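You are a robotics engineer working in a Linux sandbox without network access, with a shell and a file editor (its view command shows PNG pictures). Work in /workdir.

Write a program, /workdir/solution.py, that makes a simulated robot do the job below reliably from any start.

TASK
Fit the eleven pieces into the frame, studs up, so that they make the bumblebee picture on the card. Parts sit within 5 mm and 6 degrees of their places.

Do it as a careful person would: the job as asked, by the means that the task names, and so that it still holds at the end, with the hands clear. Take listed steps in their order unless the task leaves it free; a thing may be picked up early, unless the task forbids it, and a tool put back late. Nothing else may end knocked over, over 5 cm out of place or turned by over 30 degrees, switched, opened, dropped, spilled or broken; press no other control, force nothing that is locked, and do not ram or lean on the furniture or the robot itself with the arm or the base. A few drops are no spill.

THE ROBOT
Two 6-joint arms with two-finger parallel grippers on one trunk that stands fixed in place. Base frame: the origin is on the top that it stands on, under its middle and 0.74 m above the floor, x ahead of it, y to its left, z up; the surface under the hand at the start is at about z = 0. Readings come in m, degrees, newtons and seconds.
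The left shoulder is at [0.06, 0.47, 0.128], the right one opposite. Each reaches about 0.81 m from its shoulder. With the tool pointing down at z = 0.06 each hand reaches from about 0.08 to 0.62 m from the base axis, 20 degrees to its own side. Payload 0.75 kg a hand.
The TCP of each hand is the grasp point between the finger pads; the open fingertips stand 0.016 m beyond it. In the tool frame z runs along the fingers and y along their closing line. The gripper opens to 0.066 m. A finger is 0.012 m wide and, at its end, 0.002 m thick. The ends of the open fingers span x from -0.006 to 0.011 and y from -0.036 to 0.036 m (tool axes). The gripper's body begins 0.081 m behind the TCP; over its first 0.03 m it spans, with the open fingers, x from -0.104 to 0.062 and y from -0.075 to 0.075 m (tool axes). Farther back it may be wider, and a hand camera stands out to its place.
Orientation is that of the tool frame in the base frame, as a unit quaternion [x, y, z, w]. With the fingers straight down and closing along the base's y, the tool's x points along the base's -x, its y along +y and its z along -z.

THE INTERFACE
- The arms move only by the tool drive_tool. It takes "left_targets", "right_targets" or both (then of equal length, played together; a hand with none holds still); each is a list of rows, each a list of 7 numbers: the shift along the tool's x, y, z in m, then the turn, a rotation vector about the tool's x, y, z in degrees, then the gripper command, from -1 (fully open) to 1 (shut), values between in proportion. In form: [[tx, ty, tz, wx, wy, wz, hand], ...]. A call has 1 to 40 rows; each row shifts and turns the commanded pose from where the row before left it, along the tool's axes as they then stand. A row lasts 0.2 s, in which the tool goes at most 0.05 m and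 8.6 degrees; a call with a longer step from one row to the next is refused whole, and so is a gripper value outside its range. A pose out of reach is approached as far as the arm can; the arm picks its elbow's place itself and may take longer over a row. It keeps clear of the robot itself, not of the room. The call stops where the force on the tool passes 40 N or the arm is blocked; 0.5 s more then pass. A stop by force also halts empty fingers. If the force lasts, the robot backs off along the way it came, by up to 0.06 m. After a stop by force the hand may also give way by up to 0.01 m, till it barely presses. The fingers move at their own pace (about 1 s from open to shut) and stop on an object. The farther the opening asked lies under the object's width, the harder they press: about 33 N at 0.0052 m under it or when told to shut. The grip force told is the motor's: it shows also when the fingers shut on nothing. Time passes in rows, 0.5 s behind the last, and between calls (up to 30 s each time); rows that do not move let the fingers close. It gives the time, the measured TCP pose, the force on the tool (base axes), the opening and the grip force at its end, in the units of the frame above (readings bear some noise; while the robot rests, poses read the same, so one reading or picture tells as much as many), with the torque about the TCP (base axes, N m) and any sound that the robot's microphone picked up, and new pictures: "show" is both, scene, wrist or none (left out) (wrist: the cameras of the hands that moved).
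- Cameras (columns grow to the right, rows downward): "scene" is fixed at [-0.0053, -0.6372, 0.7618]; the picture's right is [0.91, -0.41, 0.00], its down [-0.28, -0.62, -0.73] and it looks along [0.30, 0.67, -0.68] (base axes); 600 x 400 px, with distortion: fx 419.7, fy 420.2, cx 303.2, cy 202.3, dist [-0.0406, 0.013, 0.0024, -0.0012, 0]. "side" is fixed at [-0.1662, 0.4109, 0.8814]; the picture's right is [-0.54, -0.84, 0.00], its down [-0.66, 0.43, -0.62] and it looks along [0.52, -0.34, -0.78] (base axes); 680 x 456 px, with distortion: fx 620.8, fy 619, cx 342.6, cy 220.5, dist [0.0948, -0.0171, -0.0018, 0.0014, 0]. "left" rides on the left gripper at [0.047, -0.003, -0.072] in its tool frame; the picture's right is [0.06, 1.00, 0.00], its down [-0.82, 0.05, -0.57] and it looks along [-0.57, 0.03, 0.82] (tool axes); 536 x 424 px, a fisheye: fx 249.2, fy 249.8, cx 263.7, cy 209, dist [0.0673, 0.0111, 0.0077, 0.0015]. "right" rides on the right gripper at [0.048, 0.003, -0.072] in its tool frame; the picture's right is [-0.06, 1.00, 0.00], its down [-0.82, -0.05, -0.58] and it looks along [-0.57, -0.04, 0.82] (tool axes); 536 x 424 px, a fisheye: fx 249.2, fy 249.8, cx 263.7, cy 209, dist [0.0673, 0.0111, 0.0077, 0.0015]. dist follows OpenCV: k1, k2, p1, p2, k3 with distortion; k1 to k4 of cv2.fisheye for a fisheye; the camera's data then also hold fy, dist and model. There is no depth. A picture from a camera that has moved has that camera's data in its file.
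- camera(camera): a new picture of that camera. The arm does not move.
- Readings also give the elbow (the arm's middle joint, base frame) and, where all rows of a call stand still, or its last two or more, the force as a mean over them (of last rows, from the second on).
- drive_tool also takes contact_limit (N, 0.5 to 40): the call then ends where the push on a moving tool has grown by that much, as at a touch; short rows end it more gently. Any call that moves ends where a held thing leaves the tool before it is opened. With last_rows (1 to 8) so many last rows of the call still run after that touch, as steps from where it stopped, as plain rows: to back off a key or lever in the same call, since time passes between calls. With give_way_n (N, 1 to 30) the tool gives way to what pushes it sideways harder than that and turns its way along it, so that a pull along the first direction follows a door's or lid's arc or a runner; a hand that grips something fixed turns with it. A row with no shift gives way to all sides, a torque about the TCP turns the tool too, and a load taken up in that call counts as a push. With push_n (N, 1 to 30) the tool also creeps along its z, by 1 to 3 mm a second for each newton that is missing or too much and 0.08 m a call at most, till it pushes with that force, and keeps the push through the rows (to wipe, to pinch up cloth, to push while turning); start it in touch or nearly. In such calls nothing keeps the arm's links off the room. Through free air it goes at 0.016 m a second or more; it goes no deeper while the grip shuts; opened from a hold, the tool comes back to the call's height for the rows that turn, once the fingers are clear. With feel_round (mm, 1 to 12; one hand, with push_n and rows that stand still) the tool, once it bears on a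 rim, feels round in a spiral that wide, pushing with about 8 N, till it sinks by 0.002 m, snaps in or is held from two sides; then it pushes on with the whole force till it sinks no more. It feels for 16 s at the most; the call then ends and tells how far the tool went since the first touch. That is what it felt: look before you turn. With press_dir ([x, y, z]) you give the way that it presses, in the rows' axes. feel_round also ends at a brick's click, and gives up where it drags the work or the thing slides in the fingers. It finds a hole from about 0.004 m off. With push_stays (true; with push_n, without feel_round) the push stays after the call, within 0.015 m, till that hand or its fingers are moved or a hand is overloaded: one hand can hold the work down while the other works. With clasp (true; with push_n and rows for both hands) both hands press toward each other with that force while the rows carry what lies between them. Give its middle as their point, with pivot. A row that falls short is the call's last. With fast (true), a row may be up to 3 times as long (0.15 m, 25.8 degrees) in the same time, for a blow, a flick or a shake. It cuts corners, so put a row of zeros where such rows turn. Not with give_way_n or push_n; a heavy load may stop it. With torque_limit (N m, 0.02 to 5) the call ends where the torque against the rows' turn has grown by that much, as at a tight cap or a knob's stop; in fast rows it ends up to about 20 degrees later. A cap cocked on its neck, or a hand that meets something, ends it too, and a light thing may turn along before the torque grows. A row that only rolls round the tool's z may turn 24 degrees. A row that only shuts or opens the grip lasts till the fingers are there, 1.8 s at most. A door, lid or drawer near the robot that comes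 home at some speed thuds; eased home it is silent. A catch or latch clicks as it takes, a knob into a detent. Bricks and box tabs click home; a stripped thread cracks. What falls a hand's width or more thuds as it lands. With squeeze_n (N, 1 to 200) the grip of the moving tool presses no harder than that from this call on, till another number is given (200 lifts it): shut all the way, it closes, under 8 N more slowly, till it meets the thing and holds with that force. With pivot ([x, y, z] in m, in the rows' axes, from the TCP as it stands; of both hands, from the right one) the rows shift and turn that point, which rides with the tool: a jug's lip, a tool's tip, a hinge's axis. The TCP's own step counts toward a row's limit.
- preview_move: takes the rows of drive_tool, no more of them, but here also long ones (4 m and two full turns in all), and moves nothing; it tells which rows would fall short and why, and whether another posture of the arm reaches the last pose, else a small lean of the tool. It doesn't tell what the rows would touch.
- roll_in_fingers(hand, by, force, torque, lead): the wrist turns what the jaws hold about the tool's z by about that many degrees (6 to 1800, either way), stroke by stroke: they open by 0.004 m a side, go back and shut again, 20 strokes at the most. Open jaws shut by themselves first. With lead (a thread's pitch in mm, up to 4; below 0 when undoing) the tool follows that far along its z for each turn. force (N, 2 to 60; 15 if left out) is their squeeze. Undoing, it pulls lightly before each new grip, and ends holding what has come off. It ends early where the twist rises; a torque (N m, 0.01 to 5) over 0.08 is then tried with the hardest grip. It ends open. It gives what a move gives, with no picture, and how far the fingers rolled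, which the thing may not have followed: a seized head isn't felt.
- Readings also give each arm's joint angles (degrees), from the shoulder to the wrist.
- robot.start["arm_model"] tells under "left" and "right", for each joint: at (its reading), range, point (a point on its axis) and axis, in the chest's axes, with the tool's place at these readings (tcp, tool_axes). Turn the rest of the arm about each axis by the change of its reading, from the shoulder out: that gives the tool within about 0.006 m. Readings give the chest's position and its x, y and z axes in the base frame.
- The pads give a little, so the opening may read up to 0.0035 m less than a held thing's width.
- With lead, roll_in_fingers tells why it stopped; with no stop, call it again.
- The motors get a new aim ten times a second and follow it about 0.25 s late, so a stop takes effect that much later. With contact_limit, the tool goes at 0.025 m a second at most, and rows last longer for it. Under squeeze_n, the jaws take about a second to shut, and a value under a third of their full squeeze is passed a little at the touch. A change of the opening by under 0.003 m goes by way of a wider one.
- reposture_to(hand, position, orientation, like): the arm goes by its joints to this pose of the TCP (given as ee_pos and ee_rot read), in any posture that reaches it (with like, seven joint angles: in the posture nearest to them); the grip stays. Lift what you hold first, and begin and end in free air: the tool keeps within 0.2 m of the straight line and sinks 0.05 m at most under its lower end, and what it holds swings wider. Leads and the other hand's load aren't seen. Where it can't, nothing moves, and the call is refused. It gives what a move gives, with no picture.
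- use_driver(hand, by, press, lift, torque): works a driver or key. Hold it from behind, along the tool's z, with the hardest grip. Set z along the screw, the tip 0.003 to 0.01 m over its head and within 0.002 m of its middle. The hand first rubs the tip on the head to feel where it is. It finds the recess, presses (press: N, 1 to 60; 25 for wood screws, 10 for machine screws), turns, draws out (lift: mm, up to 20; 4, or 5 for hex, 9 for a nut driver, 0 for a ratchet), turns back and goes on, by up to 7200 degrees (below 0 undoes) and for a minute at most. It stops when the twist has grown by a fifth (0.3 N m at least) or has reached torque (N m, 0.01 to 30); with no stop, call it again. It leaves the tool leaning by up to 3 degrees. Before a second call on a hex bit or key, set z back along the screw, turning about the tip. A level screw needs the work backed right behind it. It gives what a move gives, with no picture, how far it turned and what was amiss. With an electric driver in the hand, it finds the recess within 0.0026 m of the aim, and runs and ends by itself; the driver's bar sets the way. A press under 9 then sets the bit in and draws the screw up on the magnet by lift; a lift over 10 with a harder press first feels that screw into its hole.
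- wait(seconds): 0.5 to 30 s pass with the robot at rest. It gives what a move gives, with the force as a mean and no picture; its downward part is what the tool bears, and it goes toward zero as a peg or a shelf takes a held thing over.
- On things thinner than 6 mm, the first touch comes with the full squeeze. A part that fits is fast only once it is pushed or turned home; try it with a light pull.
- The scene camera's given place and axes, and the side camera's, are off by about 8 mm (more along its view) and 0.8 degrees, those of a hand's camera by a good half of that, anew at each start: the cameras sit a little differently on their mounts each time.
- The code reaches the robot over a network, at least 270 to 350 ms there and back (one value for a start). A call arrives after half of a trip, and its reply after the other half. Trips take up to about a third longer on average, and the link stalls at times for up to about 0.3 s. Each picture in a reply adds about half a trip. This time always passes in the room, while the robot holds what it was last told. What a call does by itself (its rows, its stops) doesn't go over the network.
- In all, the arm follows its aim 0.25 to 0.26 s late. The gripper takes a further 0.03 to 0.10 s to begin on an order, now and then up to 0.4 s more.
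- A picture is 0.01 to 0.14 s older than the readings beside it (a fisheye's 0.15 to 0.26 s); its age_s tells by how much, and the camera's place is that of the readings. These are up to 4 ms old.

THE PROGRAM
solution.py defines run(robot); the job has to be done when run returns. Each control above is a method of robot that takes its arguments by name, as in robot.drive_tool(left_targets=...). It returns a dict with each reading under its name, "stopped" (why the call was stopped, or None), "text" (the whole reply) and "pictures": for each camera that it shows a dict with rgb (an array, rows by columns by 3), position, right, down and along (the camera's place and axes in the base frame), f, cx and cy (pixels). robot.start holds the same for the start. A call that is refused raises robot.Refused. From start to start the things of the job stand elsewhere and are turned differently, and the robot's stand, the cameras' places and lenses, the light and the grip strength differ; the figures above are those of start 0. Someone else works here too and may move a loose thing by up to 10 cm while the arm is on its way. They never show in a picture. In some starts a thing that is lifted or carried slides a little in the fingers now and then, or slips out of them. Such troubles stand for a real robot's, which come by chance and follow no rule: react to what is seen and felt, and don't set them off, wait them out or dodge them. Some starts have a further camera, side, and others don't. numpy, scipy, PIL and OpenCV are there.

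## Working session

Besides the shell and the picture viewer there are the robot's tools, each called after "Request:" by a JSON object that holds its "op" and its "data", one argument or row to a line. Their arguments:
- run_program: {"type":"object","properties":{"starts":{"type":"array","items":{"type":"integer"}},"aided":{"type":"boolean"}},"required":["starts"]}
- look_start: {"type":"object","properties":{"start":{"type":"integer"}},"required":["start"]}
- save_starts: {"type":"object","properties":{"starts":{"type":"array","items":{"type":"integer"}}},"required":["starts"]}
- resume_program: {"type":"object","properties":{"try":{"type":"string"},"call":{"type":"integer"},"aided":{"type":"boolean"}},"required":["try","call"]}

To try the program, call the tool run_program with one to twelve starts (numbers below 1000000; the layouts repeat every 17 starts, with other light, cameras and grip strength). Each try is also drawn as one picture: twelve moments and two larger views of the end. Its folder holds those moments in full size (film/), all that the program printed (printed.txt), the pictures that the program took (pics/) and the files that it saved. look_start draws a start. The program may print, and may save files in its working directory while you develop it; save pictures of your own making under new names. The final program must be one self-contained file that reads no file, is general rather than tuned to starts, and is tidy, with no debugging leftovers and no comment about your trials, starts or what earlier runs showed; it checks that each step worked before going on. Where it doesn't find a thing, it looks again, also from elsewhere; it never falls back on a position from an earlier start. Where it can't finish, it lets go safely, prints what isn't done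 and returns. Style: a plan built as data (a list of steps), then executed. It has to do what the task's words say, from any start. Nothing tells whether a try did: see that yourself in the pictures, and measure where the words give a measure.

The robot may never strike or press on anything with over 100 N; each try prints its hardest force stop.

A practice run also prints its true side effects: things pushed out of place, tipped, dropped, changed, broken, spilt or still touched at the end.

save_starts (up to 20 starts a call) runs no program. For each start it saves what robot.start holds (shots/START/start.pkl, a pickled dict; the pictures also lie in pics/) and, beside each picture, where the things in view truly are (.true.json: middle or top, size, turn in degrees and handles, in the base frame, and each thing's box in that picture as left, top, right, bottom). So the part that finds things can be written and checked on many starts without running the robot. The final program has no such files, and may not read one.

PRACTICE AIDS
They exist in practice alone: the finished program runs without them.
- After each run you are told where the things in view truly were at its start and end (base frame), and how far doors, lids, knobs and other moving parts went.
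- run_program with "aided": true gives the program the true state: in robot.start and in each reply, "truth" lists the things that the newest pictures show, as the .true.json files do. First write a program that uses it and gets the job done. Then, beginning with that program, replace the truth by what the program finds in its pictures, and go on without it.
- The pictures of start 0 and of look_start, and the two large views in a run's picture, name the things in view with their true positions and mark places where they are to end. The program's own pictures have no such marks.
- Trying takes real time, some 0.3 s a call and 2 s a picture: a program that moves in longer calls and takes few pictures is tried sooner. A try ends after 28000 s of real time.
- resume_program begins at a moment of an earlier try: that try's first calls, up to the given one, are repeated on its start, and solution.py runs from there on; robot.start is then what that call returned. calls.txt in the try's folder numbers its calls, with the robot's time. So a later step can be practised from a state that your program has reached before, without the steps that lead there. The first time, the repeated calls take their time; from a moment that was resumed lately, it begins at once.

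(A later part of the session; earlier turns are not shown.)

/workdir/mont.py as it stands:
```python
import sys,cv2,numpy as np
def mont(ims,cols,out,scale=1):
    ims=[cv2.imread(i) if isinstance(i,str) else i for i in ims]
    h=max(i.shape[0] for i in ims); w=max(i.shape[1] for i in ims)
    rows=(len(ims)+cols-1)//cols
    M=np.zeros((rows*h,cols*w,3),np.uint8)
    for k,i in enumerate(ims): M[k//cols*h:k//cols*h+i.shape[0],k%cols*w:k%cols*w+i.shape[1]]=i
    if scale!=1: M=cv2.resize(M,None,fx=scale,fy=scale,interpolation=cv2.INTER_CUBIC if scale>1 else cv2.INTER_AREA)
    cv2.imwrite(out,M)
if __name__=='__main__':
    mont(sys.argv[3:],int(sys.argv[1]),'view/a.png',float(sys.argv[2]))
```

```bash
cd /workdir; cat src/70_plan.py src/80_job.py
```

```text
# ---------------------------------------------------------------- choosing grasps and ways

GRASP_DEPTH = 5.0
PICK_ROOM, RELEASE_ROOM = 9.0, 4.0      # how far each finger stands off the piece
LOOKOUT = 60.0                          # fingertips above the grasp, for looking and travelling
LONGEST = 578.0                         # from shoulder to wrist
JOINT_LOW, JOINT_HIGH = np.array([[-165, -90, 5, -110, 22, -166], [165, 66, 165, 110, 120, 166]]) * DEG
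SETTING_DOWN = 5.0                      # the cost of a stop on the way, where the piece is gripped anew
FINGER_CORNERS = np.array([(x, y, -z) for z in (0, 4, 8, 16, 28) for x in (-5 - 0.36 * z, 0, 5 + 0.17 * z)
                           for y in (0.1 * z, 1.3 + 0.53 * z)])
GRIPPER_CORNERS = np.array([*itertools.product((-107, -25, 59), (-75, 0, 75), (-97, -128)), (0, -45, -30), (0, 45, -30),
                            (-50, 0, -215), (50, 0, -215), (0, -50, -215), (0, 50, -215)], float)


def finger_points(openings):
    right = FINGER_CORNERS + np.multiply.outer(openings, Y / 2)[..., None, :]
    return np.concatenate([right, right * [1, -1, 1]], -2)


def list_grasps(shape):
    """All ways to pinch a piece: the hand's poses in the piece's axes, the widths, and how awkward they are."""
    grasps = []
    for axis in (0, 1):
        lines = np.pad(np.moveaxis(shape.cells, axis, 1), ((0, 1), (1, 1))).astype(int)
        runs = [set(zip(np.flatnonzero(np.diff(line) > 0), np.flatnonzero(np.diff(line) < 0))) for line in lines]
        for k, (start, end) in ((k, run) for k, line in enumerate(runs) for run in line if run[1] - run[0] <= 2):
            for along in (k + 0.5, k + 1) if (start, end) in runs[k + 1] else (k + 0.5,):
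                spot = np.array([(start + end) / 2, along])[::1 - 2 * axis] * CELL - shape.half
                lever = (spot - shape.studs.mean(0))[1 - axis]
                leans = (0, -12, 12) if end - start == 1 else (0,)
                for flip, tilt, lean in itertools.product((0, np.pi), range(-30, 31, 10), leans):
                    place = flat(*spot, BODY - GRASP_DEPTH, flip + (1 - axis) * np.pi / 2) @ DOWN
                    cost = (lever / 16) ** 2 + (tilt / 24) ** 2 + (min(tilt, 0) / 24) ** 2 + abs(lean) / 2
                    grasps.append((place @ about(X, lean * DEG) @ about(Y, tilt * DEG), (end - start) * CELL - 2 * INSET, cost))
    return map(np.array, zip(*grasps))


def within_reach(arm, tips):
    """The same poses, drawn toward the shoulder as far as the arm's length demands."""
    wrist = (tips @ inverse(HAND) - arm.shoulder)[..., :3, 3]
    excess = 1 - np.sqrt(LONGEST ** 2 - wrist[..., 2:] ** 2) / norm(wrist[..., :2])[..., None]
    return pose(-wrist * [1, 1, 0] * np.maximum(excess, 0)) @ tips


class Planner:
    def __init__(self, scene, arms):
        self.scene, self.arms = scene, arms

    def clearance(self, tips):
        """How far the gripper keeps from the card, the mast and the arms' feet."""
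        points = apply(tips, GRIPPER_CORNERS)
        gaps = [norm(points[..., :2]) - 55] + [norm((points - arm.shoulder[:3, 3])[..., :2]) - 90 for arm in self.arms]
        if self.scene.card.place is not None:
            gaps.append(self.scene.card.shape.gap(apply(inverse(self.scene.card.place), points)))
        return np.min(gaps, (0, -1))

    def allowed(self, arm, tips):
        joints = arm.solve(tips) - arm.error
        return ((joints > JOINT_LOW) & (joints < JOINT_HIGH)).all(-1)

    def strain(self, arm, tips):
        """The cost of working at each of these poses; infinite where the arm cannot."""
        stretch = arm.stretch(raised(tips, 15))
        costs = np.where(stretch < LONGEST, np.maximum((stretch - 500) / 50, 0) ** 2, np.inf)
        near, above = tips[stretch < LONGEST], within_reach(arm, raised(tips[stretch < LONGEST], LOOKOUT))
        if len(near):
            room = np.minimum(self.clearance(near), self.clearance(above))
            fine = self.allowed(arm, near) & self.allowed(arm, above) & (room > 0)
            costs[stretch < LONGEST] += np.where(fine, np.maximum((30 - room) / 8, 0) ** 2, np.inf)
        return costs

    def gap(self, points, piece):
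        """How far points keep from the frame and all other pieces, studs included."""
        gaps = np.full(points.shape[:-1], 50.0)
        for body in self.scene.known():
            near = norm(points - apply(body.world(), body.shape.middle)) < body.shape.radius + 15
            if body is not piece and near.any():
                local = apply(inverse(body.world()), points[near]) - STUD * Z
                gaps[near] = np.minimum(gaps[near], body.shape.gap(local))
        return gaps

    def finger_gap(self, piece, tips, openings):
        return self.gap(finger_points(openings) @ np.swapaxes(tips[..., :3, :3], -1, -2) + tips[..., None, :3, 3], piece).min(-1)

    def release_height(self, piece, tips, widths):
        """How far above these poses the fingers must stay to open without meeting anything."""
        lifts = np.arange(0, 14.1, 0.5)
        heights = np.full(len(tips), lifts[-1])
        for lift in lifts[::-1]:
            gaps = [self.finger_gap(piece, raised(tips, lift), widths + room) for room in (0, 2 * RELEASE_ROOM)]
            heights[np.minimum(*gaps) > 1.2] = lift
        return heights

    def rests(self, piece):
        """Poses where the piece could be set down, level and clear of everything."""
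        spots = spots_within((90, -250), (430, 250), 10)
        places = (pose(np.insert(spots, 2, 0, 1))[:, None] @ about(Z, np.arange(0, 360, 30) * DEG)).reshape(-1, 4, 4)
        outline = apply(places, piece.shape.edges[piece.shape.edges[:, 2] == 0][::3, :3])
        beyond = (np.abs(apply(inverse(self.scene.board.place), outline)[..., :2]) - BOARD).max(-1)
        on_board = beyond.max(1) < -BOARD_RIM - 8
        clear = (self.gap(outline + 14 * Z, piece).min(1) > 14) & (norm(outline[..., :2]).min(1) > 75)
        return (pose(np.outer(on_board, BOARD_TOP * Z)) @ places)[clear & (on_board | (beyond.min(1) > 8))]

    def choose(self, piece, home, shunned=()):
        """The arm, the grasp, its width and the pose to which the piece goes: its home if one grasp serves well
        at both ends, else a rest on the way."""
        grasps, widths, costs = list_grasps(piece.shape)
        source = piece.world()
        room = self.finger_gap(piece, source @ grasps, widths + 2 * PICK_ROOM)
        picking = costs + np.where(room > 0, np.maximum(3 - room, 0), np.inf)
        for grasp in shunned:
            picking += 1.5 * (norm((grasps - grasp)[:, :3, 3]) < 1) * (grasps[:, :3, 0] @ grasp[:3, 0] > 0.7)
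        fitting = costs + self.release_height(piece, home @ grasps, widths) / 6 + 50 * (np.abs(grasps[:, 2, 1]) > 0.1)
        first = np.array([picking + self.strain(arm, source @ grasps) for arm in self.arms])
        last = np.array([fitting + 2 * self.strain(arm, home @ grasps) for arm in self.arms])
        totals, targets = (first + last - costs)[None], [home]
        if totals.min() > first.min() + last.min() + SETTING_DOWN:
            rests = self.rests(piece)
            between_costs = np.stack([self.strain(arm, rests[:, None] @ grasps) for arm in self.arms], 1)
            onward = (between_costs + last).min((1, 2)) + SETTING_DOWN
            totals, targets = np.r_[totals, first + between_costs + onward[:, None, None]], [home, *rests]
        if not np.isfinite(totals.min()):
            raise Trouble(f"no hand can grip the {piece.name} where it lies")
        target, arm, grasp = np.unravel_index(totals.argmin(), totals.shape)
        DEBUG.append((totals.min(), totals[0].min(), first.min(), last.min(), len(grasps), len(targets)))
        return self.arms[arm], grasps[grasp], widths[grasp], targets[target]

    def route(self, arm, goal):
        """Poses from the hand's place to the goal, swinging about the shoulder and drawn in where that is safer."""
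        ends = np.array([arm.to_polar(arm.tip()), arm.to_polar(goal)])
        rolls = np.array([arm.read[5], arm.solve(goal)[5]])
        ends[:, 5] = rolls + wrap(ends[:, 5] - rolls)
        best = None
        for radius in (700, 520, 450, 380, 300):
            inner = np.minimum(ends, [np.inf, radius, np.inf, np.inf, np.inf, np.inf])
            corners, polar = [ends[0], *inner, ends[1]], [ends[0]]
            for a, b in zip(corners, corners[1:]):
                pace = [32 / max(a[1], b[1]), 32, 32, 6 * DEG, 6 * DEG, 7 * DEG]
                polar += list(np.linspace(a, b, int(np.ceil(np.abs((b - a) / pace).max())) + 1)[1:])
            tips = within_reach(arm, arm.from_polar(np.array(polar)))
            room = np.minimum(self.clearance(tips), 30) - 100 * ~self.allowed(arm, tips)
            shortfall = np.maximum(min(room[0], room[-1]) - 4 - room, 0).sum()
            if best is None or shortfall < best[0]:
                best = shortfall, tips
        DEBUG.append(best[0])
        return best[1][1:]

    def entry(self, piece, home):
        """The pose beside its home at which a piece sinks past its neighbours with most room."""
        shifts = np.insert(np.mgrid[-4:4.1:0.25, -4:4.1:0.25].reshape(2, -1).T, 2, 0, 1)
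        outline = piece.shape.edges[piece.shape.edges[:, 2] < 2][:, :3] * [1, 1, 0] + (RIM + STUD - FLOOR + 4) * Z
        room = self.gap(apply(home, outline + shifts[:, None]), piece).min(1)
        best = (np.minimum(room, 3.5) - 0.05 * norm(shifts)).argmax()
        return home @ pose(shifts[best]), room[best]
DEBUG=[]
# ---------------------------------------------------------------- doing the job

# Fingertips for looking over the table (x, y toward the arm's own side, z) and the hand's tilt in degrees.
SURVEY_VIEWS = [(170, 300, 270, -12), (290, 280, 270, 2), (410, 320, 240, 14), (300, 90, 220, 12)]
FURTHER_VIEWS = [(520, 330, 170, 20), (430, 110, 170, 22), (170, 90, 200, 0), (110, 250, 170, -15), (330, 480, 220, 0)]
PARKED = (260, 450, 200, 0)
# Tolerances: sideways, height, tilt and yaw.
ROUGH = np.array([2.0, 2.0, 1.5 * DEG, 1.5 * DEG])
GRIPPING = np.array([1.2, 0.8, 1.2 * DEG, 1.2 * DEG])
FITTING = np.array([0.7, 1.2, 0.8 * DEG, 0.5 * DEG])
# Heights of a piece's underside over the frame's floor: above the other pieces, and between them but above the rim.
HOVER, SLIDE = BODY + STUD + 4, 12.5
OFF_THE_RIM = 1.2
ATTEMPTS = 8


def view_pose(arm, x, y, z, tilt_deg):
    return pose((x, np.copysign(y, arm.shoulder[1, 3]), z), (0, -tilt_deg * DEG, 0)) @ DOWN


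def underside(piece):
    return piece.shape.edges[piece.shape.edges[:, 2] == 0, :3]


class Job:
    def __init__(self, robot):
        self.arms = [Arm(robot, side) for side in ("right", "left")]
        self.scene = Scene()
        self.planner = Planner(self.scene, self.arms)
        self.parked = set()

    # ---- moving and looking

    def rise(self, arm):
        """Straight up to travelling height, the first bit with care."""
        start = arm.tip()
        height = BOARD_TOP + BODY - GRASP_DEPTH + LOOKOUT - start[2, 3]
        if height > 25:
            arm.reach(within_reach(arm, raised(start, 20)), ROUGH, tries=1)
        if height > 8:
            arm.follow(within_reach(arm, raised(start, height))[None])

    def move(self, arm, goal):
        self.rise(arm)
        arm.follow(self.planner.route(arm, within_reach(arm, goal)))

    def park(self, arm):
        if arm not in self.parked:
            self.move(arm, view_pose(arm, *PARKED))
            self.parked.add(arm)

    def travel(self, arm, goal):
        for other in self.arms:
            if other is not arm:
                self.park(other)
        self.parked.discard(arm)
        self.move(arm, goal)

    def look(self, arm, *wanted):
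        seen = self.scene.observe(arm, wanted)
        for body in wanted:
            if body not in seen:
                raise Trouble(f"the {body.name} does not show")

    def locate(self, body):
        """Looks for a body, first where it was last, then from one viewpoint after another."""
        views = [(arm, view_pose(arm, *view)) for arm in self.arms for view in SURVEY_VIEWS + FURTHER_VIEWS]
        if body.place is not None:
            last = body.world()[:3, 3]
            arm = min(self.arms, key=lambda arm: norm(last - arm.shoulder[:3, 3]))
            views.sort(key=lambda view: norm((view[1][:3, 3] - last)[:2]))
            views.insert(0, (arm, pose((*last[:2], 150), (0, -12 * DEG, 0)) @ DOWN))
        for arm, tip in views:
            if self.planner.strain(arm, within_reach(arm, raised(tip, 30))[None] @ pose((0, 0, 30)))[0] < 8:
                arm.opening = WIDEST
                self.travel(arm, tip)
                if body in self.scene.observe(arm, [body]):
                    return
        raise Trouble(f"the {body.name} is nowhere to be seen")

    # ---- handling one piece

    def home(self, piece):
        return self.scene.frame.place @ pose(piece.shape.home)

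    def seated(self, piece):
        if piece.place is None:
            return False
        off = inverse(self.home(piece)) @ piece.world()
        return norm(off[:2, 3]) < 3.8 and abs(heading(off)) < 4.5 * DEG and apply(off, underside(piece))[:, 2].max() < 3.5

    def pick(self, arm, piece, grasp, width):
        planned = piece.world()
        arm.opening = min(width + 2 * PICK_ROOM, WIDEST)
        self.travel(arm, raised(planned @ grasp, LOOKOUT))
        self.look(arm, piece)
        change = between(planned, piece.world())
        if norm(change[:3]) > 15 or norm(change[3:]) > 8 * DEG:
            raise Trouble(f"the {piece.name} has been moved")
        arm.reach(raised(piece.world() @ grasp, 15), ROUGH, tries=2)
        self.look(arm, piece)
        arm.reach(piece.world() @ grasp, GRIPPING)
        arm.grip(0)
        if not width - 6 < arm.width < width + 3:
            raise Trouble(f"the fingers missed the {piece.name}")
        piece.attach(arm.hand, HELD)
        self.rise(arm)
        self.look(arm, piece)

    def steer(self, arm, piece, goal, tolerances, rounds):
        """Brings the held piece to a pose in the frame's axes, checking by eye. Tells whether it got there."""
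        frame = self.scene.frame
        for _ in range(rounds):
            arm.reach(frame.place @ goal, tolerances, piece.place)
            self.look(arm, piece, frame)
            if np.all(np.abs(between(frame.place @ goal, piece.world())) < 1.4 * np.repeat(tolerances, [2, 1, 2, 1])):
                return True
        return False

    def height(self, piece):
        return apply(inverse(self.home(piece)) @ piece.world(), underside(piece))[:, 2].max()

    def insert(self, arm, piece, width):
        """Sinks the piece beside its neighbours, slides it up to them and lowers it as far as the fingers allow."""
        frame, shape = self.scene.frame, piece.shape
        at_rim = np.sign(shape.home[:2]) * (np.abs(shape.home[:2]) + shape.half > INNER - 2)
        aim = pose(shape.home - np.r_[OFF_THE_RIM * at_rim, 0])
        self.travel(arm, raised(frame.place @ aim @ inverse(piece.place), LOOKOUT))
        self.look(arm, piece, frame)
        for _ in range(6):
            entry, room = self.planner.entry(piece, frame.place @ aim)
            entry = inverse(frame.place) @ entry
            close = FITTING * [np.clip(room / 2.5, 0.5, 1.5), 1, 1, 1]
            self.steer(arm, piece, raised(entry, HOVER), close, 3)
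            arm.reach(frame.place @ raised(entry, SLIDE), ROUGH * [1, 0.7, 1, 1], piece.place, 2)
            if room < 2 or self.height(piece) > BODY - 1:
                self.look(arm, piece, frame)
                if self.height(piece) > BODY - 1:
                    continue
            self.steer(arm, piece, raised(aim, SLIDE), FITTING, 3)
            tip = frame.place @ aim @ inverse(piece.place)
            level = max(self.planner.release_height(piece, tip[None], np.array([width]))[0], 1)
            if level < SLIDE - 3:
                arm.reach(frame.place @ raised(aim, level), ROUGH, piece.place, 2)
                if self.height(piece) > level + 4:
                    continue
            return
        raise Trouble(f"the {piece.name} does not go in")

    def set_down(self, arm, piece, rest):
        self.travel(arm, raised(rest @ inverse(piece.place), LOOKOUT))
        self.look(arm, piece)
        arm.reach(raised(rest, 10), ROUGH, piece.place, 2)
        arm.reach(raised(rest, 1), ROUGH, piece.place, 2)

    def release(self, arm, piece, width, foot):
        """Opens the fingers; the piece comes to lie below where it hung, at the height of foot."""
        place = piece.world()
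        arm.grip(width + 2 * RELEASE_ROOM)
        piece.parent, piece.place, piece.doubt = None, flat(*place[:2, 3], foot, heading(place)), LYING
        self.rise(arm)

    def carry(self, piece, shunned):
        """Takes the piece one stage on: home, or to a rest from where it can be gripped better."""
        home = self.home(piece)
        arm, grasp, width, target = self.planner.choose(piece, home, shunned)
        try:
            self.pick(arm, piece, grasp, width)
            if target is home:
                self.insert(arm, piece, width)
            else:
                self.set_down(arm, piece, target)
        except Trouble:
            shunned.append(grasp)
            self.give_up(arm, piece, width)
            raise
        self.release(arm, piece, width, target[2, 3])
        self.look(arm, piece)

    def give_up(self, arm, piece, width):
        """Frees the hand: a piece still held is set down in a clear spot."""
        if piece.parent is arm.hand and arm.width > width - 8:
            rests = self.planner.rests(piece)
            costs = self.planner.strain(arm, rests @ inverse(piece.place)) + norm((rests - piece.world())[:, :2, 3]) / 100
            rest = rests[costs.argmin()]
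            try:
                self.set_down(arm, piece, rest)
            except Trouble as trouble:
                print(trouble)
            self.release(arm, piece, width, rest[2, 3])
        elif piece.parent is arm.hand:
            piece.attach(None, ANYHOW)
        if arm.opening < width:
            arm.grip(width + 2 * RELEASE_ROOM)
        self.rise(arm)

    # ---- the steps of the plan

    def wake(self):
        for arm in self.arms:
            arm.take_command()
        self.clear_away()

    def clear_away(self):
        for arm in self.arms:
            self.park(arm)

    def survey(self):
        shots = []
        for arm in self.arms:
            pictures = []
            for view in SURVEY_VIEWS:
                self.travel(arm, view_pose(arm, *view))
                pictures.append(arm.photograph())
            arm.camera.place, _ = fit_mount(pictures, arm.given_mount, arm.width)
            shots += [(arm, picture) for picture in pictures]
        self.scene.survey(shots)
        for body in self.scene.bodies:
            if body.place is None:
                self.locate(body)

    def fit_in(self, letter):
        piece, shunned, lost = self.scene.pieces[letter], [], False
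        for _ in range(ATTEMPTS):
            try:
                if lost or piece.place is None:
                    self.locate(piece)
                lost = False
                if not self.seated(piece):
                    self.carry(piece, shunned)
                if self.seated(piece):
                    piece.attach(self.scene.frame, SEATED)
                    return
            except Trouble as trouble:
                print(trouble)
                lost = True
        raise Trouble(f"the {piece.name} is not in its place")


# In this order nearly every piece can be slid up to its neighbours from a free side.
PLAN = [(Job.wake,), (Job.survey,), *((Job.fit_in, letter) for letter in "NPOBMTGLSCH"), (Job.clear_away,)]


def run(robot):
    job = Job(robot)
    for step, *arguments in PLAN:
        try:
            step(job, *arguments)
        except Trouble as trouble:
            print(f"Not done: {trouble}")
```

```bash
cd /workdir; cat tracer.py dev.py replay.py bias.py; cat solution.py
```

```text
"""development wrapper: runs src with logging"""
from dev import *
import dev, traceback, os
LOG=[]; TR={}; STATE={}
def K(b): return LET.get(b.name[:-6],'F')
def now(): return max(a.reply['time'] for a in STATE['job'].arms)
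def say(*a): print('%6.1f'%now(),*a,file=STATE['out'],flush=True)
_photo=Arm.photograph
def photograph(a):
    r=a.robot.camera(camera=a.side); p=Picture(r['pictures'][a.side])
    a.read=p.read=a.solve(p.given@inverse(a.given_mount)); p.opening=a.width
    p.truth=truth_places(r.get('truth') or []); TR.update(p.truth); STATE['n']=STATE.get('n',0)+1
    S=STATE['job'].scene
    LOG.append(dict(tag='pic',n=STATE['n'],side=a.side,pic=p.data,read=p.read,width=a.width,truth=p.truth,error=a.error,cov=a.covariance,last=a.last_seen,mount=a.camera.place,card=S.card.place,board=S.board.place,
        bodies={K(b):(b.place,b.doubt,'hand' if b.parent is a.hand else 'F' if b.parent is S.frame else None) for b in S.bodies}))
    return p
Arm.photograph=photograph
_obs=Scene.observe
def observe(S,a,wanted=()):
    t=time.time(); e0=a.tip(); LOG_n=len(LOG); seen=_obs(S,a,wanted); p=S.picture; LOG[LOG_n]['wanted']=[K(b) for b in wanted]
    txt=' '.join('%s%s%d/%d'%(K(b),'' if b in seen else '!',c[1],c[0]) for b,c in getattr(p,'counts',{}).items() if c[0]>0)
    extra=''
    for b in wanted:
        if b is not S.frame and b in seen:
            off=between(S.frame.place@pose(b.shape.home),b.world()); off[3:]/=DEG
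            if norm(off[:2])<40:
                extra+=' off %s'%off.round(1)
                if K(b) in p.truth and 'F' in TR: o=between(TR['F']@pose(b.shape.home),p.truth[K(b)]); extra+=' true %s'%np.r_[o[:3],o[5]/DEG].round(1)
            if b.parent is a.hand and 'grasp' in STATE: o=between(STATE['grasp'],inverse(b.place)); o[3:]/=DEG; extra+=' held %s'%o.round(1)
    say('  look#%d'%STATE['n'],a.side[0],txt,'hand moved %s'%(a.tip()-e0)[:3,3].round(1),extra,'%.1fs'%(time.time()-t))
    try:
        os.makedirs('ov',exist_ok=True); cv2.imwrite('ov/%03d.jpg'%STATE['n'],overlay(p,a.camera,[b for b in S.known() if b in getattr(p,'counts',{}) or b in wanted],1.2,text='#%d '%STATE['n']+txt))
    except Exception as e: say('overlay',e)
    return seen
Scene.observe=observe
_shift=Arm.shift_joints
def shift(a,change,**k):
    b,c0=a.read,a.command; d=_shift(a,change,**k); STATE['shifts']=STATE.get('shifts',0)+1
    LOG.append(dict(tag='shift',side=a.side,before=b,c0=c0,change=change,after=a.read,c1=a.command,force=a.reply[a.side+'_contact_force'],width=a.width)); return d
Arm.shift_joints=shift
_reach=Arm.reach
def reach(a,goal,tol,rider=np.eye(4),tries=4):
    n=STATE.get('shifts',0); m=_reach(a,goal,tol,rider,tries); o=between(pose(goal[:3,3]),a.tip()@rider@inverse(goal)@pose(goal[:3,3])); o[3:]/=DEG
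    say('    reach z%.0f: %d steps, miss %s'%(goal[2,3],STATE.get('shifts',0)-n,o.round(1))); return m
Arm.reach=reach
_choose=Planner.choose
def choose(P,piece,home,shunned=()):
    arm,g,w,target=_choose(P,piece,home,shunned); STATE['grasp']=g
    say('PLAN',K(piece),arm.side,'w%d'%w,'at',g[:2,3],'tilt %.0f lean %.0f'%(np.arcsin(g[2,0])/DEG,np.arcsin(g[2,1])/DEG),'cost %.1f'%DEBUG[-1][0],'from',show(piece.world()).round(0),'home' if target is home else show(target))
    return arm,g,w,target
Planner.choose=choose
_grip=Arm.grip
def grip(a,o): _grip(a,o); say('    grip %.0f -> %.1f'%(o,a.width),a.reply.get(a.side+'_gripper_force'),a.reply.get('sound') or '')
Arm.grip=grip
_T=Trouble.__init__
def tinit(s,m): Exception.__init__(s,m); say('TROUBLE',m)
Trouble.__init__=tinit
_J=Job.__init__
def jinit(j,robot): _J(j,robot); STATE['job']=j
Job.__init__=jinit
def main(robot,plan=None):
    STATE['out']=open('trace.txt','w'); LOG.append(dict(tag='start',start=robot.start))
    if plan is not None: PLAN[:]=plan
    try: dev.run(robot)
    except Exception: traceback.print_exc(file=sys.stdout)
    finally:
        pickle.dump(LOG,open('log.pkl','wb')); j=STATE['job']; S=j.scene
        print('t=%.0f'%now(),'pics',STATE.get('n'),'seated',''.join(k for k,p in S.pieces.items() if j.seated(p)))
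import glob, glob as _g, pickle, sys, time
for _f in sorted(_g.glob('/workdir/src/*.py')): exec(compile(open(_f).read(),_f,'exec'))
from mont import mont
np.set_printoptions(precision=2,suppress=True,linewidth=200)
def overlay(pic,camera,bodies,scale=1.5,crop=None,text=None):
    I=cv2.resize(pic.data['rgb'][...,::-1],None,fx=scale,fy=scale,interpolation=cv2.INTER_CUBIC).copy()
    e=find_edges(pic,camera,bodies,0) if bodies else None
    if e is not None:
        M=[inverse(camera.world())@b.world() for b in bodies]
        P=np.array([apply(M[o],l) for o,l in zip(e['owner'],e['local'])]); u=pic.project(P)
        d=np.abs(((e['pixels']-u)*e['normals']).sum(1))
        for p,w,dd in zip(u,e['weights'],d): cv2.circle(I,tuple(np.rint(((p+.5)*scale-.5)*8).astype(int)),8,(0,255,0) if w>0 and dd<1 else (255,0,255),-1,cv2.LINE_AA,3)
    if crop: I=I[int(crop[1]*scale):int(crop[3]*scale),int(crop[0]*scale):int(crop[2]*scale)].copy()
    if text: cv2.putText(I,text,(5,I.shape[0]-8),0,.55,(0,255,255),1,cv2.LINE_AA)
    return I
LET={v:k for k,v in NAMES.items()}
SHAPES={k:PieceShape(k) for k in NAMES}; SHAPES['F']=FrameShape(); SHAPES['board']=BoardShape(); SHAPES['card']=CardShape()
def truth_places(truth):
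    out={}
    for t in truth:
        n=t['name'].replace(' mosaic piece','')
        k=LET.get(n) or {'mosaic frame':'F','grey project board':'board','picture card':'card'}.get(n)
        if k:
            c=np.array(t['centre'])*1e3
            out[k]=flat(c[0],c[1],t['foot_top_z'][0]*1e3 if k not in('board','card') else 0,t['yaw']*DEG)
            if k=='card': out[k]=out[k]@pose((0,-98,0))
    return out
def show(T): return np.r_[T[:3,3],heading(T)/DEG,slant(T)/DEG]
from dev import *
import os
def KK(b): return LET.get(b.name[:-6],'F')
def load(run): return pickle.load(open(f'/workdir/runs/{run}/log.pkl','rb'))
def restore(log,n):
    """scene, arm and picture as they were just before look n"""
    e=[e for e in log if e['tag']=='pic' and e['n']==n][0]
    class R: start=log[0]['start']
    a=Arm(R,e['side']); a.read=e['read']; a.error=e['error']; a.covariance=e['cov']; a.last_seen=e['last']; a.camera.place=e['mount']; a.width=e['width']; a.hand.place=a.tip()
    S=Scene(); S.card.place=e['card']; S.board.place=e['board']
    for b in S.bodies:
        b.place,b.doubt,par=e['bodies'][KK(b)]; b.parent={'hand':a.hand,'F':S.frame,None:None}[par]
    def photo():
        p=Picture(e['pic']); p.read=e['read']; p.opening=e['width']; p.truth=e['truth']; return p
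    a.photograph=photo
    return S,a,e
def relook(log,n,wanted=None):
    S,a,e=restore(log,n); W=[b for b in S.bodies if KK(b) in (wanted or e.get('wanted',[]))]
    seen=S.observe(a,W); return S,a,S.picture,seen
if __name__=='__main__':
    log=load(sys.argv[1]); ims=[]
    for n in map(int,sys.argv[3:]):
        S,a,p,seen=relook(log,n); ims.append(overlay(p,a.camera,S.known(),float(sys.argv[2]),text=str(n)+' '+''.join(map(KK,seen))))
    mont(ims,min(len(ims),max(1,int(3/float(sys.argv[2])))),'view/a.png')
import re,sys,glob,numpy as np
np.set_printoptions(precision=2,suppress=True,linewidth=200)
for f in sorted(glob.glob('runs/%s*/trace.txt'%sys.argv[1])):
    D={}
    for l in open(f):
        m=re.search(r'look#\d+ (\w) .* off \[(.*?)\] true \[(.*?)\]',l)
        if m:
            a,b=np.array(m[2].split(),float),np.array(m[3].split(),float)
            if b[2]<30: D.setdefault((m[1],'held' in l),[]).append(a[:3]-b[:3])
    print(f[5:-10],*['%s%s %s sd %s'%(k[0],'H' if k[1] else 'S',np.mean(v,0),np.std(v,0)) for k,v in sorted(D.items())],sep='\n   ')
import sys; sys.path.insert(0,'/workdir')
import tracer
def run(robot):
    tracer.main(robot)
```

```bash
cd /workdir; export OMP_NUM_THREADS=1 OPENBLAS_NUM_THREADS=1; python bias.py 010; grep -n "TROUBLE\|PLAN" runs/010_start10/trace.txt | cut -c1-200
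```

```text
010_start1
   lS [ 0.17 -0.12  0.93] sd [0.46 0.33 0.33]
   lH [ 0.02 -0.    1.34] sd [0.37 0.47 0.41]
   rS [-0.04  0.08  0.88] sd [0.29 0.41 0.32]
   rH [ 0.12 -0.05  0.92] sd [0.33 0.41 0.39]
010_start10
   lS [ 0.23 -0.26  1.04] sd [0.36 0.28 0.41]
   lH [ 0.04 -0.36  1.29] sd [0.51 0.49 0.66]
   rS [0.   0.18 0.97] sd [0.24 0.33 0.04]
   rH [-0.38 -0.05  1.55] sd [0.32 0.46 0.51]
010_start13
   lS [-0.26 -0.18  1.06] sd [0.33 0.44 0.48]
   lH [-0.07  0.18  1.27] sd [0.38 0.33 0.47]
   rS [0.02 0.15 0.97] sd [0.45 0.3  0.21]
   rH [-0.07 -0.12  1.02] sd [0.43 0.42 0.34]
010_start16
   lS [0.12 0.   1.03] sd [0.34 0.31 0.21]
   lH [ 0.03 -0.09  1.25] sd [0.36 0.29 0.45]
   rS [ 0.06 -0.14  0.94] sd [0.1  0.29 0.14]
   rH [-0.15  0.02  1.13] sd [0.3  0.34 0.47]
010_start3
   lS [ 0.42 -0.24  0.94] sd [0.33 0.48 0.49]
   lH [ 0.41 -0.2   1.16] sd [0.38 0.3  0.76]
   rS [-0.13  0.12  0.55] sd [0.67 0.16 0.98]
   rH [ 0.15 -0.07  1.05] sd [0.33 0.34 0.35]
010_start4
   lS [ 0.15 -0.27  0.99] sd [0.2  0.35 0.36]
   lH [ 0.18 -0.    1.09] sd [0.35 0.42 0.45]
   rS [-0.1  -0.2   0.83] sd [0.54 0.16 0.17]
   rH [0.08 0.01 1.28] sd [0.22 0.26 0.48]
010_start5
   lS [-0.65  0.25  0.8 ] sd [0.27 0.31 0.13]
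   lH [-0.43  0.08  1.38] sd [0.34 0.47 0.51]
   rS [-0.31  0.07  0.7 ] sd [0.3  0.26 0.14]
   rH [-0.34 -0.05  1.37] sd [0.27 0.4  0.32]
010_start6
   lS [-0.5  -0.23  1.27] sd [0.58 0.49 0.38]
   lH [-0.34 -0.19  1.48] sd [0.58 0.61 0.26]
   rS [-0.72 -0.32  0.78] sd [0.32 0.25 0.23]
   rH [-0.57 -0.36  1.55] sd [0.52 0.44 0.5 ]
1:  30.5 PLAN N left w23 at [  0. -12.] tilt -0 lean 0 cost 0.1 from [359. 377.   8. 133.   0.] home
27:  98.8 PLAN P left w47 at [0. 0.] tilt 10 lean 0 cost 0.6 from [ 342.  244.    9. -180.    0.] home
54: 163.8 PLAN O right w47 at [0. 0.] tilt 20 lean 0 cost 0.7 from [ 335. -232.    9.  139.    0.] home
72: 229.6 PLAN B left w47 at [-12.   0.] tilt -0 lean 0 cost 0.4 from [552. 388.   2.  74.   0.] home
94: 295.2 PLAN M left w47 at [-12.   0.] tilt -0 lean 0 cost 0.2 from [457. 268.  10. -23.   0.] home
116: 350.6 PLAN T left w23 at [0. 0.] tilt 20 lean 0 cost 2.5 from [458.  46.  10. -63.   0.] home
135: 398.3 PLAN G right w47 at [24. 12.] tilt 20 lean 0 cost 2.8 from [ 239. -262.    8.  -90.    0.] home
141: 428.9 TROUBLE the right arm was stopped: stopped in row 8 (right hand): the held thing left the tool; the commanded pose is now the measured one
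145: 440.6 PLAN G right w47 at [12.  0.] tilt 20 lean 0 cost 2.9 from [ 239. -263.   11.  -89.    0.] home
162: 482.9 PLAN L right w23 at [ 0. 24.] tilt 10 lean 12 cost 16.0 from [ 651. -242.    0.  105.    0.] [ 120. -210.    0.    0.    0.]
170: 512.7 TROUBLE the right arm was stopped: stopped in row 16 (right hand): the held thing left the tool; the commanded pose is now the measured one
173: 516.7 PLAN L right w23 at [24.  0.] tilt 10 lean 0 cost 2.4 from [ 373. -356.   11.  104.   12.] home
196: 575.1 PLAN S left w47 at [0. 0.] tilt -0 lean 0 cost 1.6 from [230. 290.  10. -85.   0.] home
220: 656.5 PLAN C right w47 at [-12. -12.] tilt 30 lean 0 cost 6.6 from [  74. -249.    0.  149.    0.] home
240: 734.1 TROUBLE no hand can grip the chunky piece where it lies
242: 745.3 TROUBLE no hand can grip the chunky piece where it lies
244: 747.7 TROUBLE no hand can grip the chunky piece where it lies
246: 750.1 TROUBLE no hand can grip the chunky piece where it lies
248: 752.4 TROUBLE no hand can grip the chunky piece where it lies
250: 754.8 TROUBLE no hand can grip the chunky piece where it lies
252: 757.2 TROUBLE no hand can grip the chunky piece where it lies
253: 757.2 TROUBLE the chunky piece is not in its place
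254: 757.2 PLAN H left w23 at [-12.   0.] tilt -0 lean 0 cost 1.6 from [443. 381.  11.   1.   1.] home
265: 795.3 TROUBLE the frame does not show
273: 815.1 PLAN H left w23 at [-12.   0.] tilt -0 lean 0 cost 1.6 from [329. 208.  10. -90.   0.] home
```

```bash
cd /workdir; for s in 1 3; do echo == $s; grep -n -B6 -A3 "TROUBLE" runs/010_start$s/trace.txt | cut -c1-220; done
```

```text
== 1
152- 492.5     reach z57: 1 steps, miss [-0.8  0.2 -0.5 -0.1  0.1 -0.1]
153- 493.5   look#70 r F177/239 L74/75 G72/78 P54/54 T24/28 N75/76 hand moved [ 0.3 -0.2  0. ]  off [-1.6 -0.7 -0.7 -0.  -0.1  0.1] true [-2. -1. -1.  0.] 2.0s
154- 493.5 PLAN S left w47 at [0. 0.] tilt 20 lean 0 cost 2.3 from [356. 187.   9. 123.   0.] home
155- 506.9   look#71 l F134/140 S120/120 L41/51 M27/27 B!1/1 hand moved [ 1.5 -1.6  0.8]  2.1s
156- 511.5     reach z36: 1 steps, miss [ 0.1 -0.2 -0.8 -0.5  0.4  0.2]
157- 511.5   look#72 l F88/99 M!8/8 hand moved [-0.3  0.1  0.5]  2.0s
158: 511.5 TROUBLE the square piece does not show
159- 514.9     reach z56: 1 steps, miss [-1.  -0.2  0.2  0.1  0.1  0.1]
160- 518.6   look#73 l F114/115 H88/93 S117/117 L45/52 G88/93 T83/85 M!17/17 hand moved [ 0.8  1.5 -0.8]  2.5s
161- 518.6 PLAN S left w47 at [0. 0.] tilt -10 lean 0 cost 4.4 from [407. 194.  10. 126.   0.] home
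--
212- 680.4   look#95 l F28/44 H84/84 C37/41 S71/71 L28/29 G56/58 P!4/5 T!6/7 O!1/1 M46/46 B!6/6 hand moved [ 0.7 -0.2 -0.2]  off [-2.2  2.2 20.7  1.   1.2 -0.1] true [-2.  2. 19.  0.] held [-1.1  0.1  0.6 -0.8 -0.5  0. ]
213- 682.9     reach z40: 1 steps, miss [-0.4 -0.3 -0.8  0.6  0.  -0.1]
214- 682.9   look#96 l F33/45 H81/81 C43/44 S69/69 L28/29 G54/56 P!5/6 T!6/6 O!3/3 M46/46 B!6/6 hand moved [ 1.   0.  -0.1]  off [-2.5  1.6 20.8  0.1  0.8 -0.1] true [-2.  2. 20.  0.] held [-1.   0.1  0.6 -0.9 -0.5  0. ]
215- 687.6     reach z31: 2 steps, miss [-0.2  0.5 -1.6  0.4 -0.3  0.2]
216- 689.5     reach z31: 1 steps, miss [ 0.1  0.5 -0.3 -0.4  0.3  0. ]
217- 689.5   look#97 l H79/81 C41/42 S83/85 L44/48 G49/51 T23/24 M61/62 B!9/9 hand moved [1.1 0.2 0.2]  off [ 0.6 -0.1 12.3 -0.3 -0.7  0.1] true [ 1.  0. 11.  0.] held [-0.9  0.1  0.4 -0.6 -0.3  0.1] 2.2s
218: 689.5 TROUBLE the frame does not show
219- 693.1     reach z61: 1 steps, miss [-0.8  0.7 -0.5  0.1 -0.  -0. ]
220- 696.0   look#98 l F92/92 H105/105 C39/41 S!19/19 M37/37 B!2/2 hand moved [ 1.   0.1 -0.6]  held [-0.9  0.   0.3 -0.1 -0.2  0.1] 1.9s
221- 700.6     reach z19: 1 steps, miss [ 1.4  0.5  0.4  0.1 -0.2 -0. ]
== 3
233- 716.5     reach z40: 2 steps, miss [-0.2 -0.1  1.  -0.1 -0.4 -0.1]
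234- 716.5   look#104 l F88/131 H83/83 C!17/17 S85/85 L37/41 G39/39 T!19/20 M63/63 B!10/10 hand moved [ 1.5  1.1 -0.2]  off [-3.8  3.  22.4  0.8  0.1 -0.1] true [-4.  3. 21.  0.] held [ 0.9  0.1  2.5 -0.2 -1.9  0. ] 1.8s
235- 724.1     reach z40: 4 steps, miss [-0.3 -0.6 -0.6  0.  -0.3  0.1]
236- 724.1   look#105 l F91/135 H83/83 C!16/16 S85/85 L36/37 G37/37 T!19/21 M61/61 B!10/10 hand moved [ 1.7  1.3 -0.2]  off [-3.5  3.  20.9  0.4  0.1  0.1] true [-4.  3. 20.  0.] held [ 0.9  0.1  2.5 -0.2 -1.7  0. ] 2.0s
237- 726.8     reach z31: 1 steps, miss [ 0.9 -1.6  0.3  0.2  0.  -0.4]
238- 726.8   look#106 l H80/81 C23/25 S63/63 L!18/19 G23/23 T32/32 M58/59 B!10/10 hand moved [ 1.5  1.2 -0.4]  off [-2.4  4.1 12.5  0.3  0.3 -0.4] true [-2.  4. 11.  0.] held [ 0.8  0.1  2.5 -0.4 -1.9  0. ] 1.9s
239: 726.8 TROUBLE the frame does not show
240- 730.4     reach z59: 1 steps, miss [-0.8 -1.3  0.6 -0.3 -0.1 -0. ]
241- 734.7   look#107 l F76/83 H102/102 C100/103 S60/60 L57/72 G37/41 hand moved [ 0.5  0.7 -0.7]  held [ 1.1  0.   2.2  0.3 -1.3  0.1] 1.7s
242- 739.2     reach z19: 1 steps, miss [ 1.2 -1.5  0.9 -0.4  0.   0.1]
--
254- 770.0   look#111 l H81/81 hand moved [ 1.1  0.  -0.2]  held [ 0.1 -0.   1.3 -0.1  0.6  0.1] 1.6s
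255- 773.9   look#112 l F56/69 H67/67 C89/90 S68/71 L47/52 G77/87 P!15/15 T80/84 O37/37 M!8/8 B!1/1 hand moved [0.1 0.7 0.3]  off [-0.9 -2.7 66.5  0.1 -0.4  0.3] true [-1. -3. 65.  0.] held [-0.  -0.   1.5  0.3  0.6 -0. 
256- 778.5     reach z40: 1 steps, miss [-0.5  0.1 -0.2  0.6 -0.5  0.2]
257- 778.5   look#113 l F21/21 H68/72 C66/68 S54/54 L25/27 G60/69 T71/71 O!5/5 hand moved [-0.  -0.  -0.4]  off [-2.9  1.2 21.1  0.5  0.8  0.4] true [-3.  1. 19.  1.] held [-0.1 -0.   1.7  0.4  0.5 -0. ] 2.2s
258- 781.4     reach z31: 1 steps, miss [-0.4  0.8  1.2 -0.1 -0.1 -0.1]
259- 781.4   look#114 l F!19/21 H67/71 C71/76 S48/49 L!9/9 G55/57 T73/73 O!1/1 hand moved [ 0.2  0.1 -0.2]  off [-3.7  1.6 13.4  0.1 -0.1 -0.1] true [-4.  2. 12.  0.] held [-0.1 -0.   1.6  0.5  0.4  0. ] 1.9s
260: 781.4 TROUBLE the frame does not show
261- 784.9     reach z61: 1 steps, miss [-0.4 -0.2  0.3 -0.1  0.1  0. ]
262- 787.6   look#115 l F50/51 H81/81 C63/67 hand moved [ 0.4  0.4 -0.3]  held [ 0.1 -0.   1.3  0.1  0.5  0. ] 1.7s
263- 791.9     reach z19: 1 steps, miss [ 0.8  0.9 -1.3 -0.1  0.1 -0.2]
--
273- 817.9     grip 0 -> 22.1 32.2 
274- 820.5     reach z41: 1 steps, miss [ 0.3  0.4 -0.8  0.  -0.1 -0.1]
275- 821.5   look#119 l F106/107 H105/105 C30/32 M43/44 B!13/13 hand moved [1.2 1.7 0.2]  held [ 1.6 -0.  -0.2  0.6 -0.7 -0.5] 2.1s
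276- 824.9   look#120 l F102/138 H66/66 C34/35 S67/68 L64/65 G63/65 P56/57 T!14/14 O32/33 M20/21 B!13/13 N!13/13 hand moved [1.1 1.  0.1]  off [-2.1 -0.8 65.2  0.4  0.1  0.3] true [-2. -1. 64.  0.] held [ 1.6  0.   0.   
277- 834.6     reach z40: 4 steps, miss [ 0.2  0.  -0.3  0.5 -0.5  0.2]
278- 834.6   look#121 l H83/83 C51/51 S69/69 L!18/19 G59/61 P!4/6 T!19/19 O!1/1 M60/60 B!10/10 hand moved [ 1.2  0.9 -0.5]  off [-3.8  3.1 21.   1.1  1.1  0.3] true [-4.  3. 20.  0.] held [ 1.5  0.1  0.1 -0.4 -0.9 -0.4] 
279: 834.6 TROUBLE the frame does not show
280- 838.4     reach z70: 1 steps, miss [-0.3 -0.2  0.6  0.1 -0.1 -0. ]
281- 841.0   look#122 l F93/93 H104/104 C31/31 T!4/5 M44/46 B!19/19 hand moved [ 1.6  0.7 -0. ]  held [ 1.6  0.  -0.1  0.1 -0.7 -0.4] 2.0s
282- 845.6     reach z19: 1 steps, miss [ 0.4  0.2 -0.5  0.1  0.2  0. ]
```

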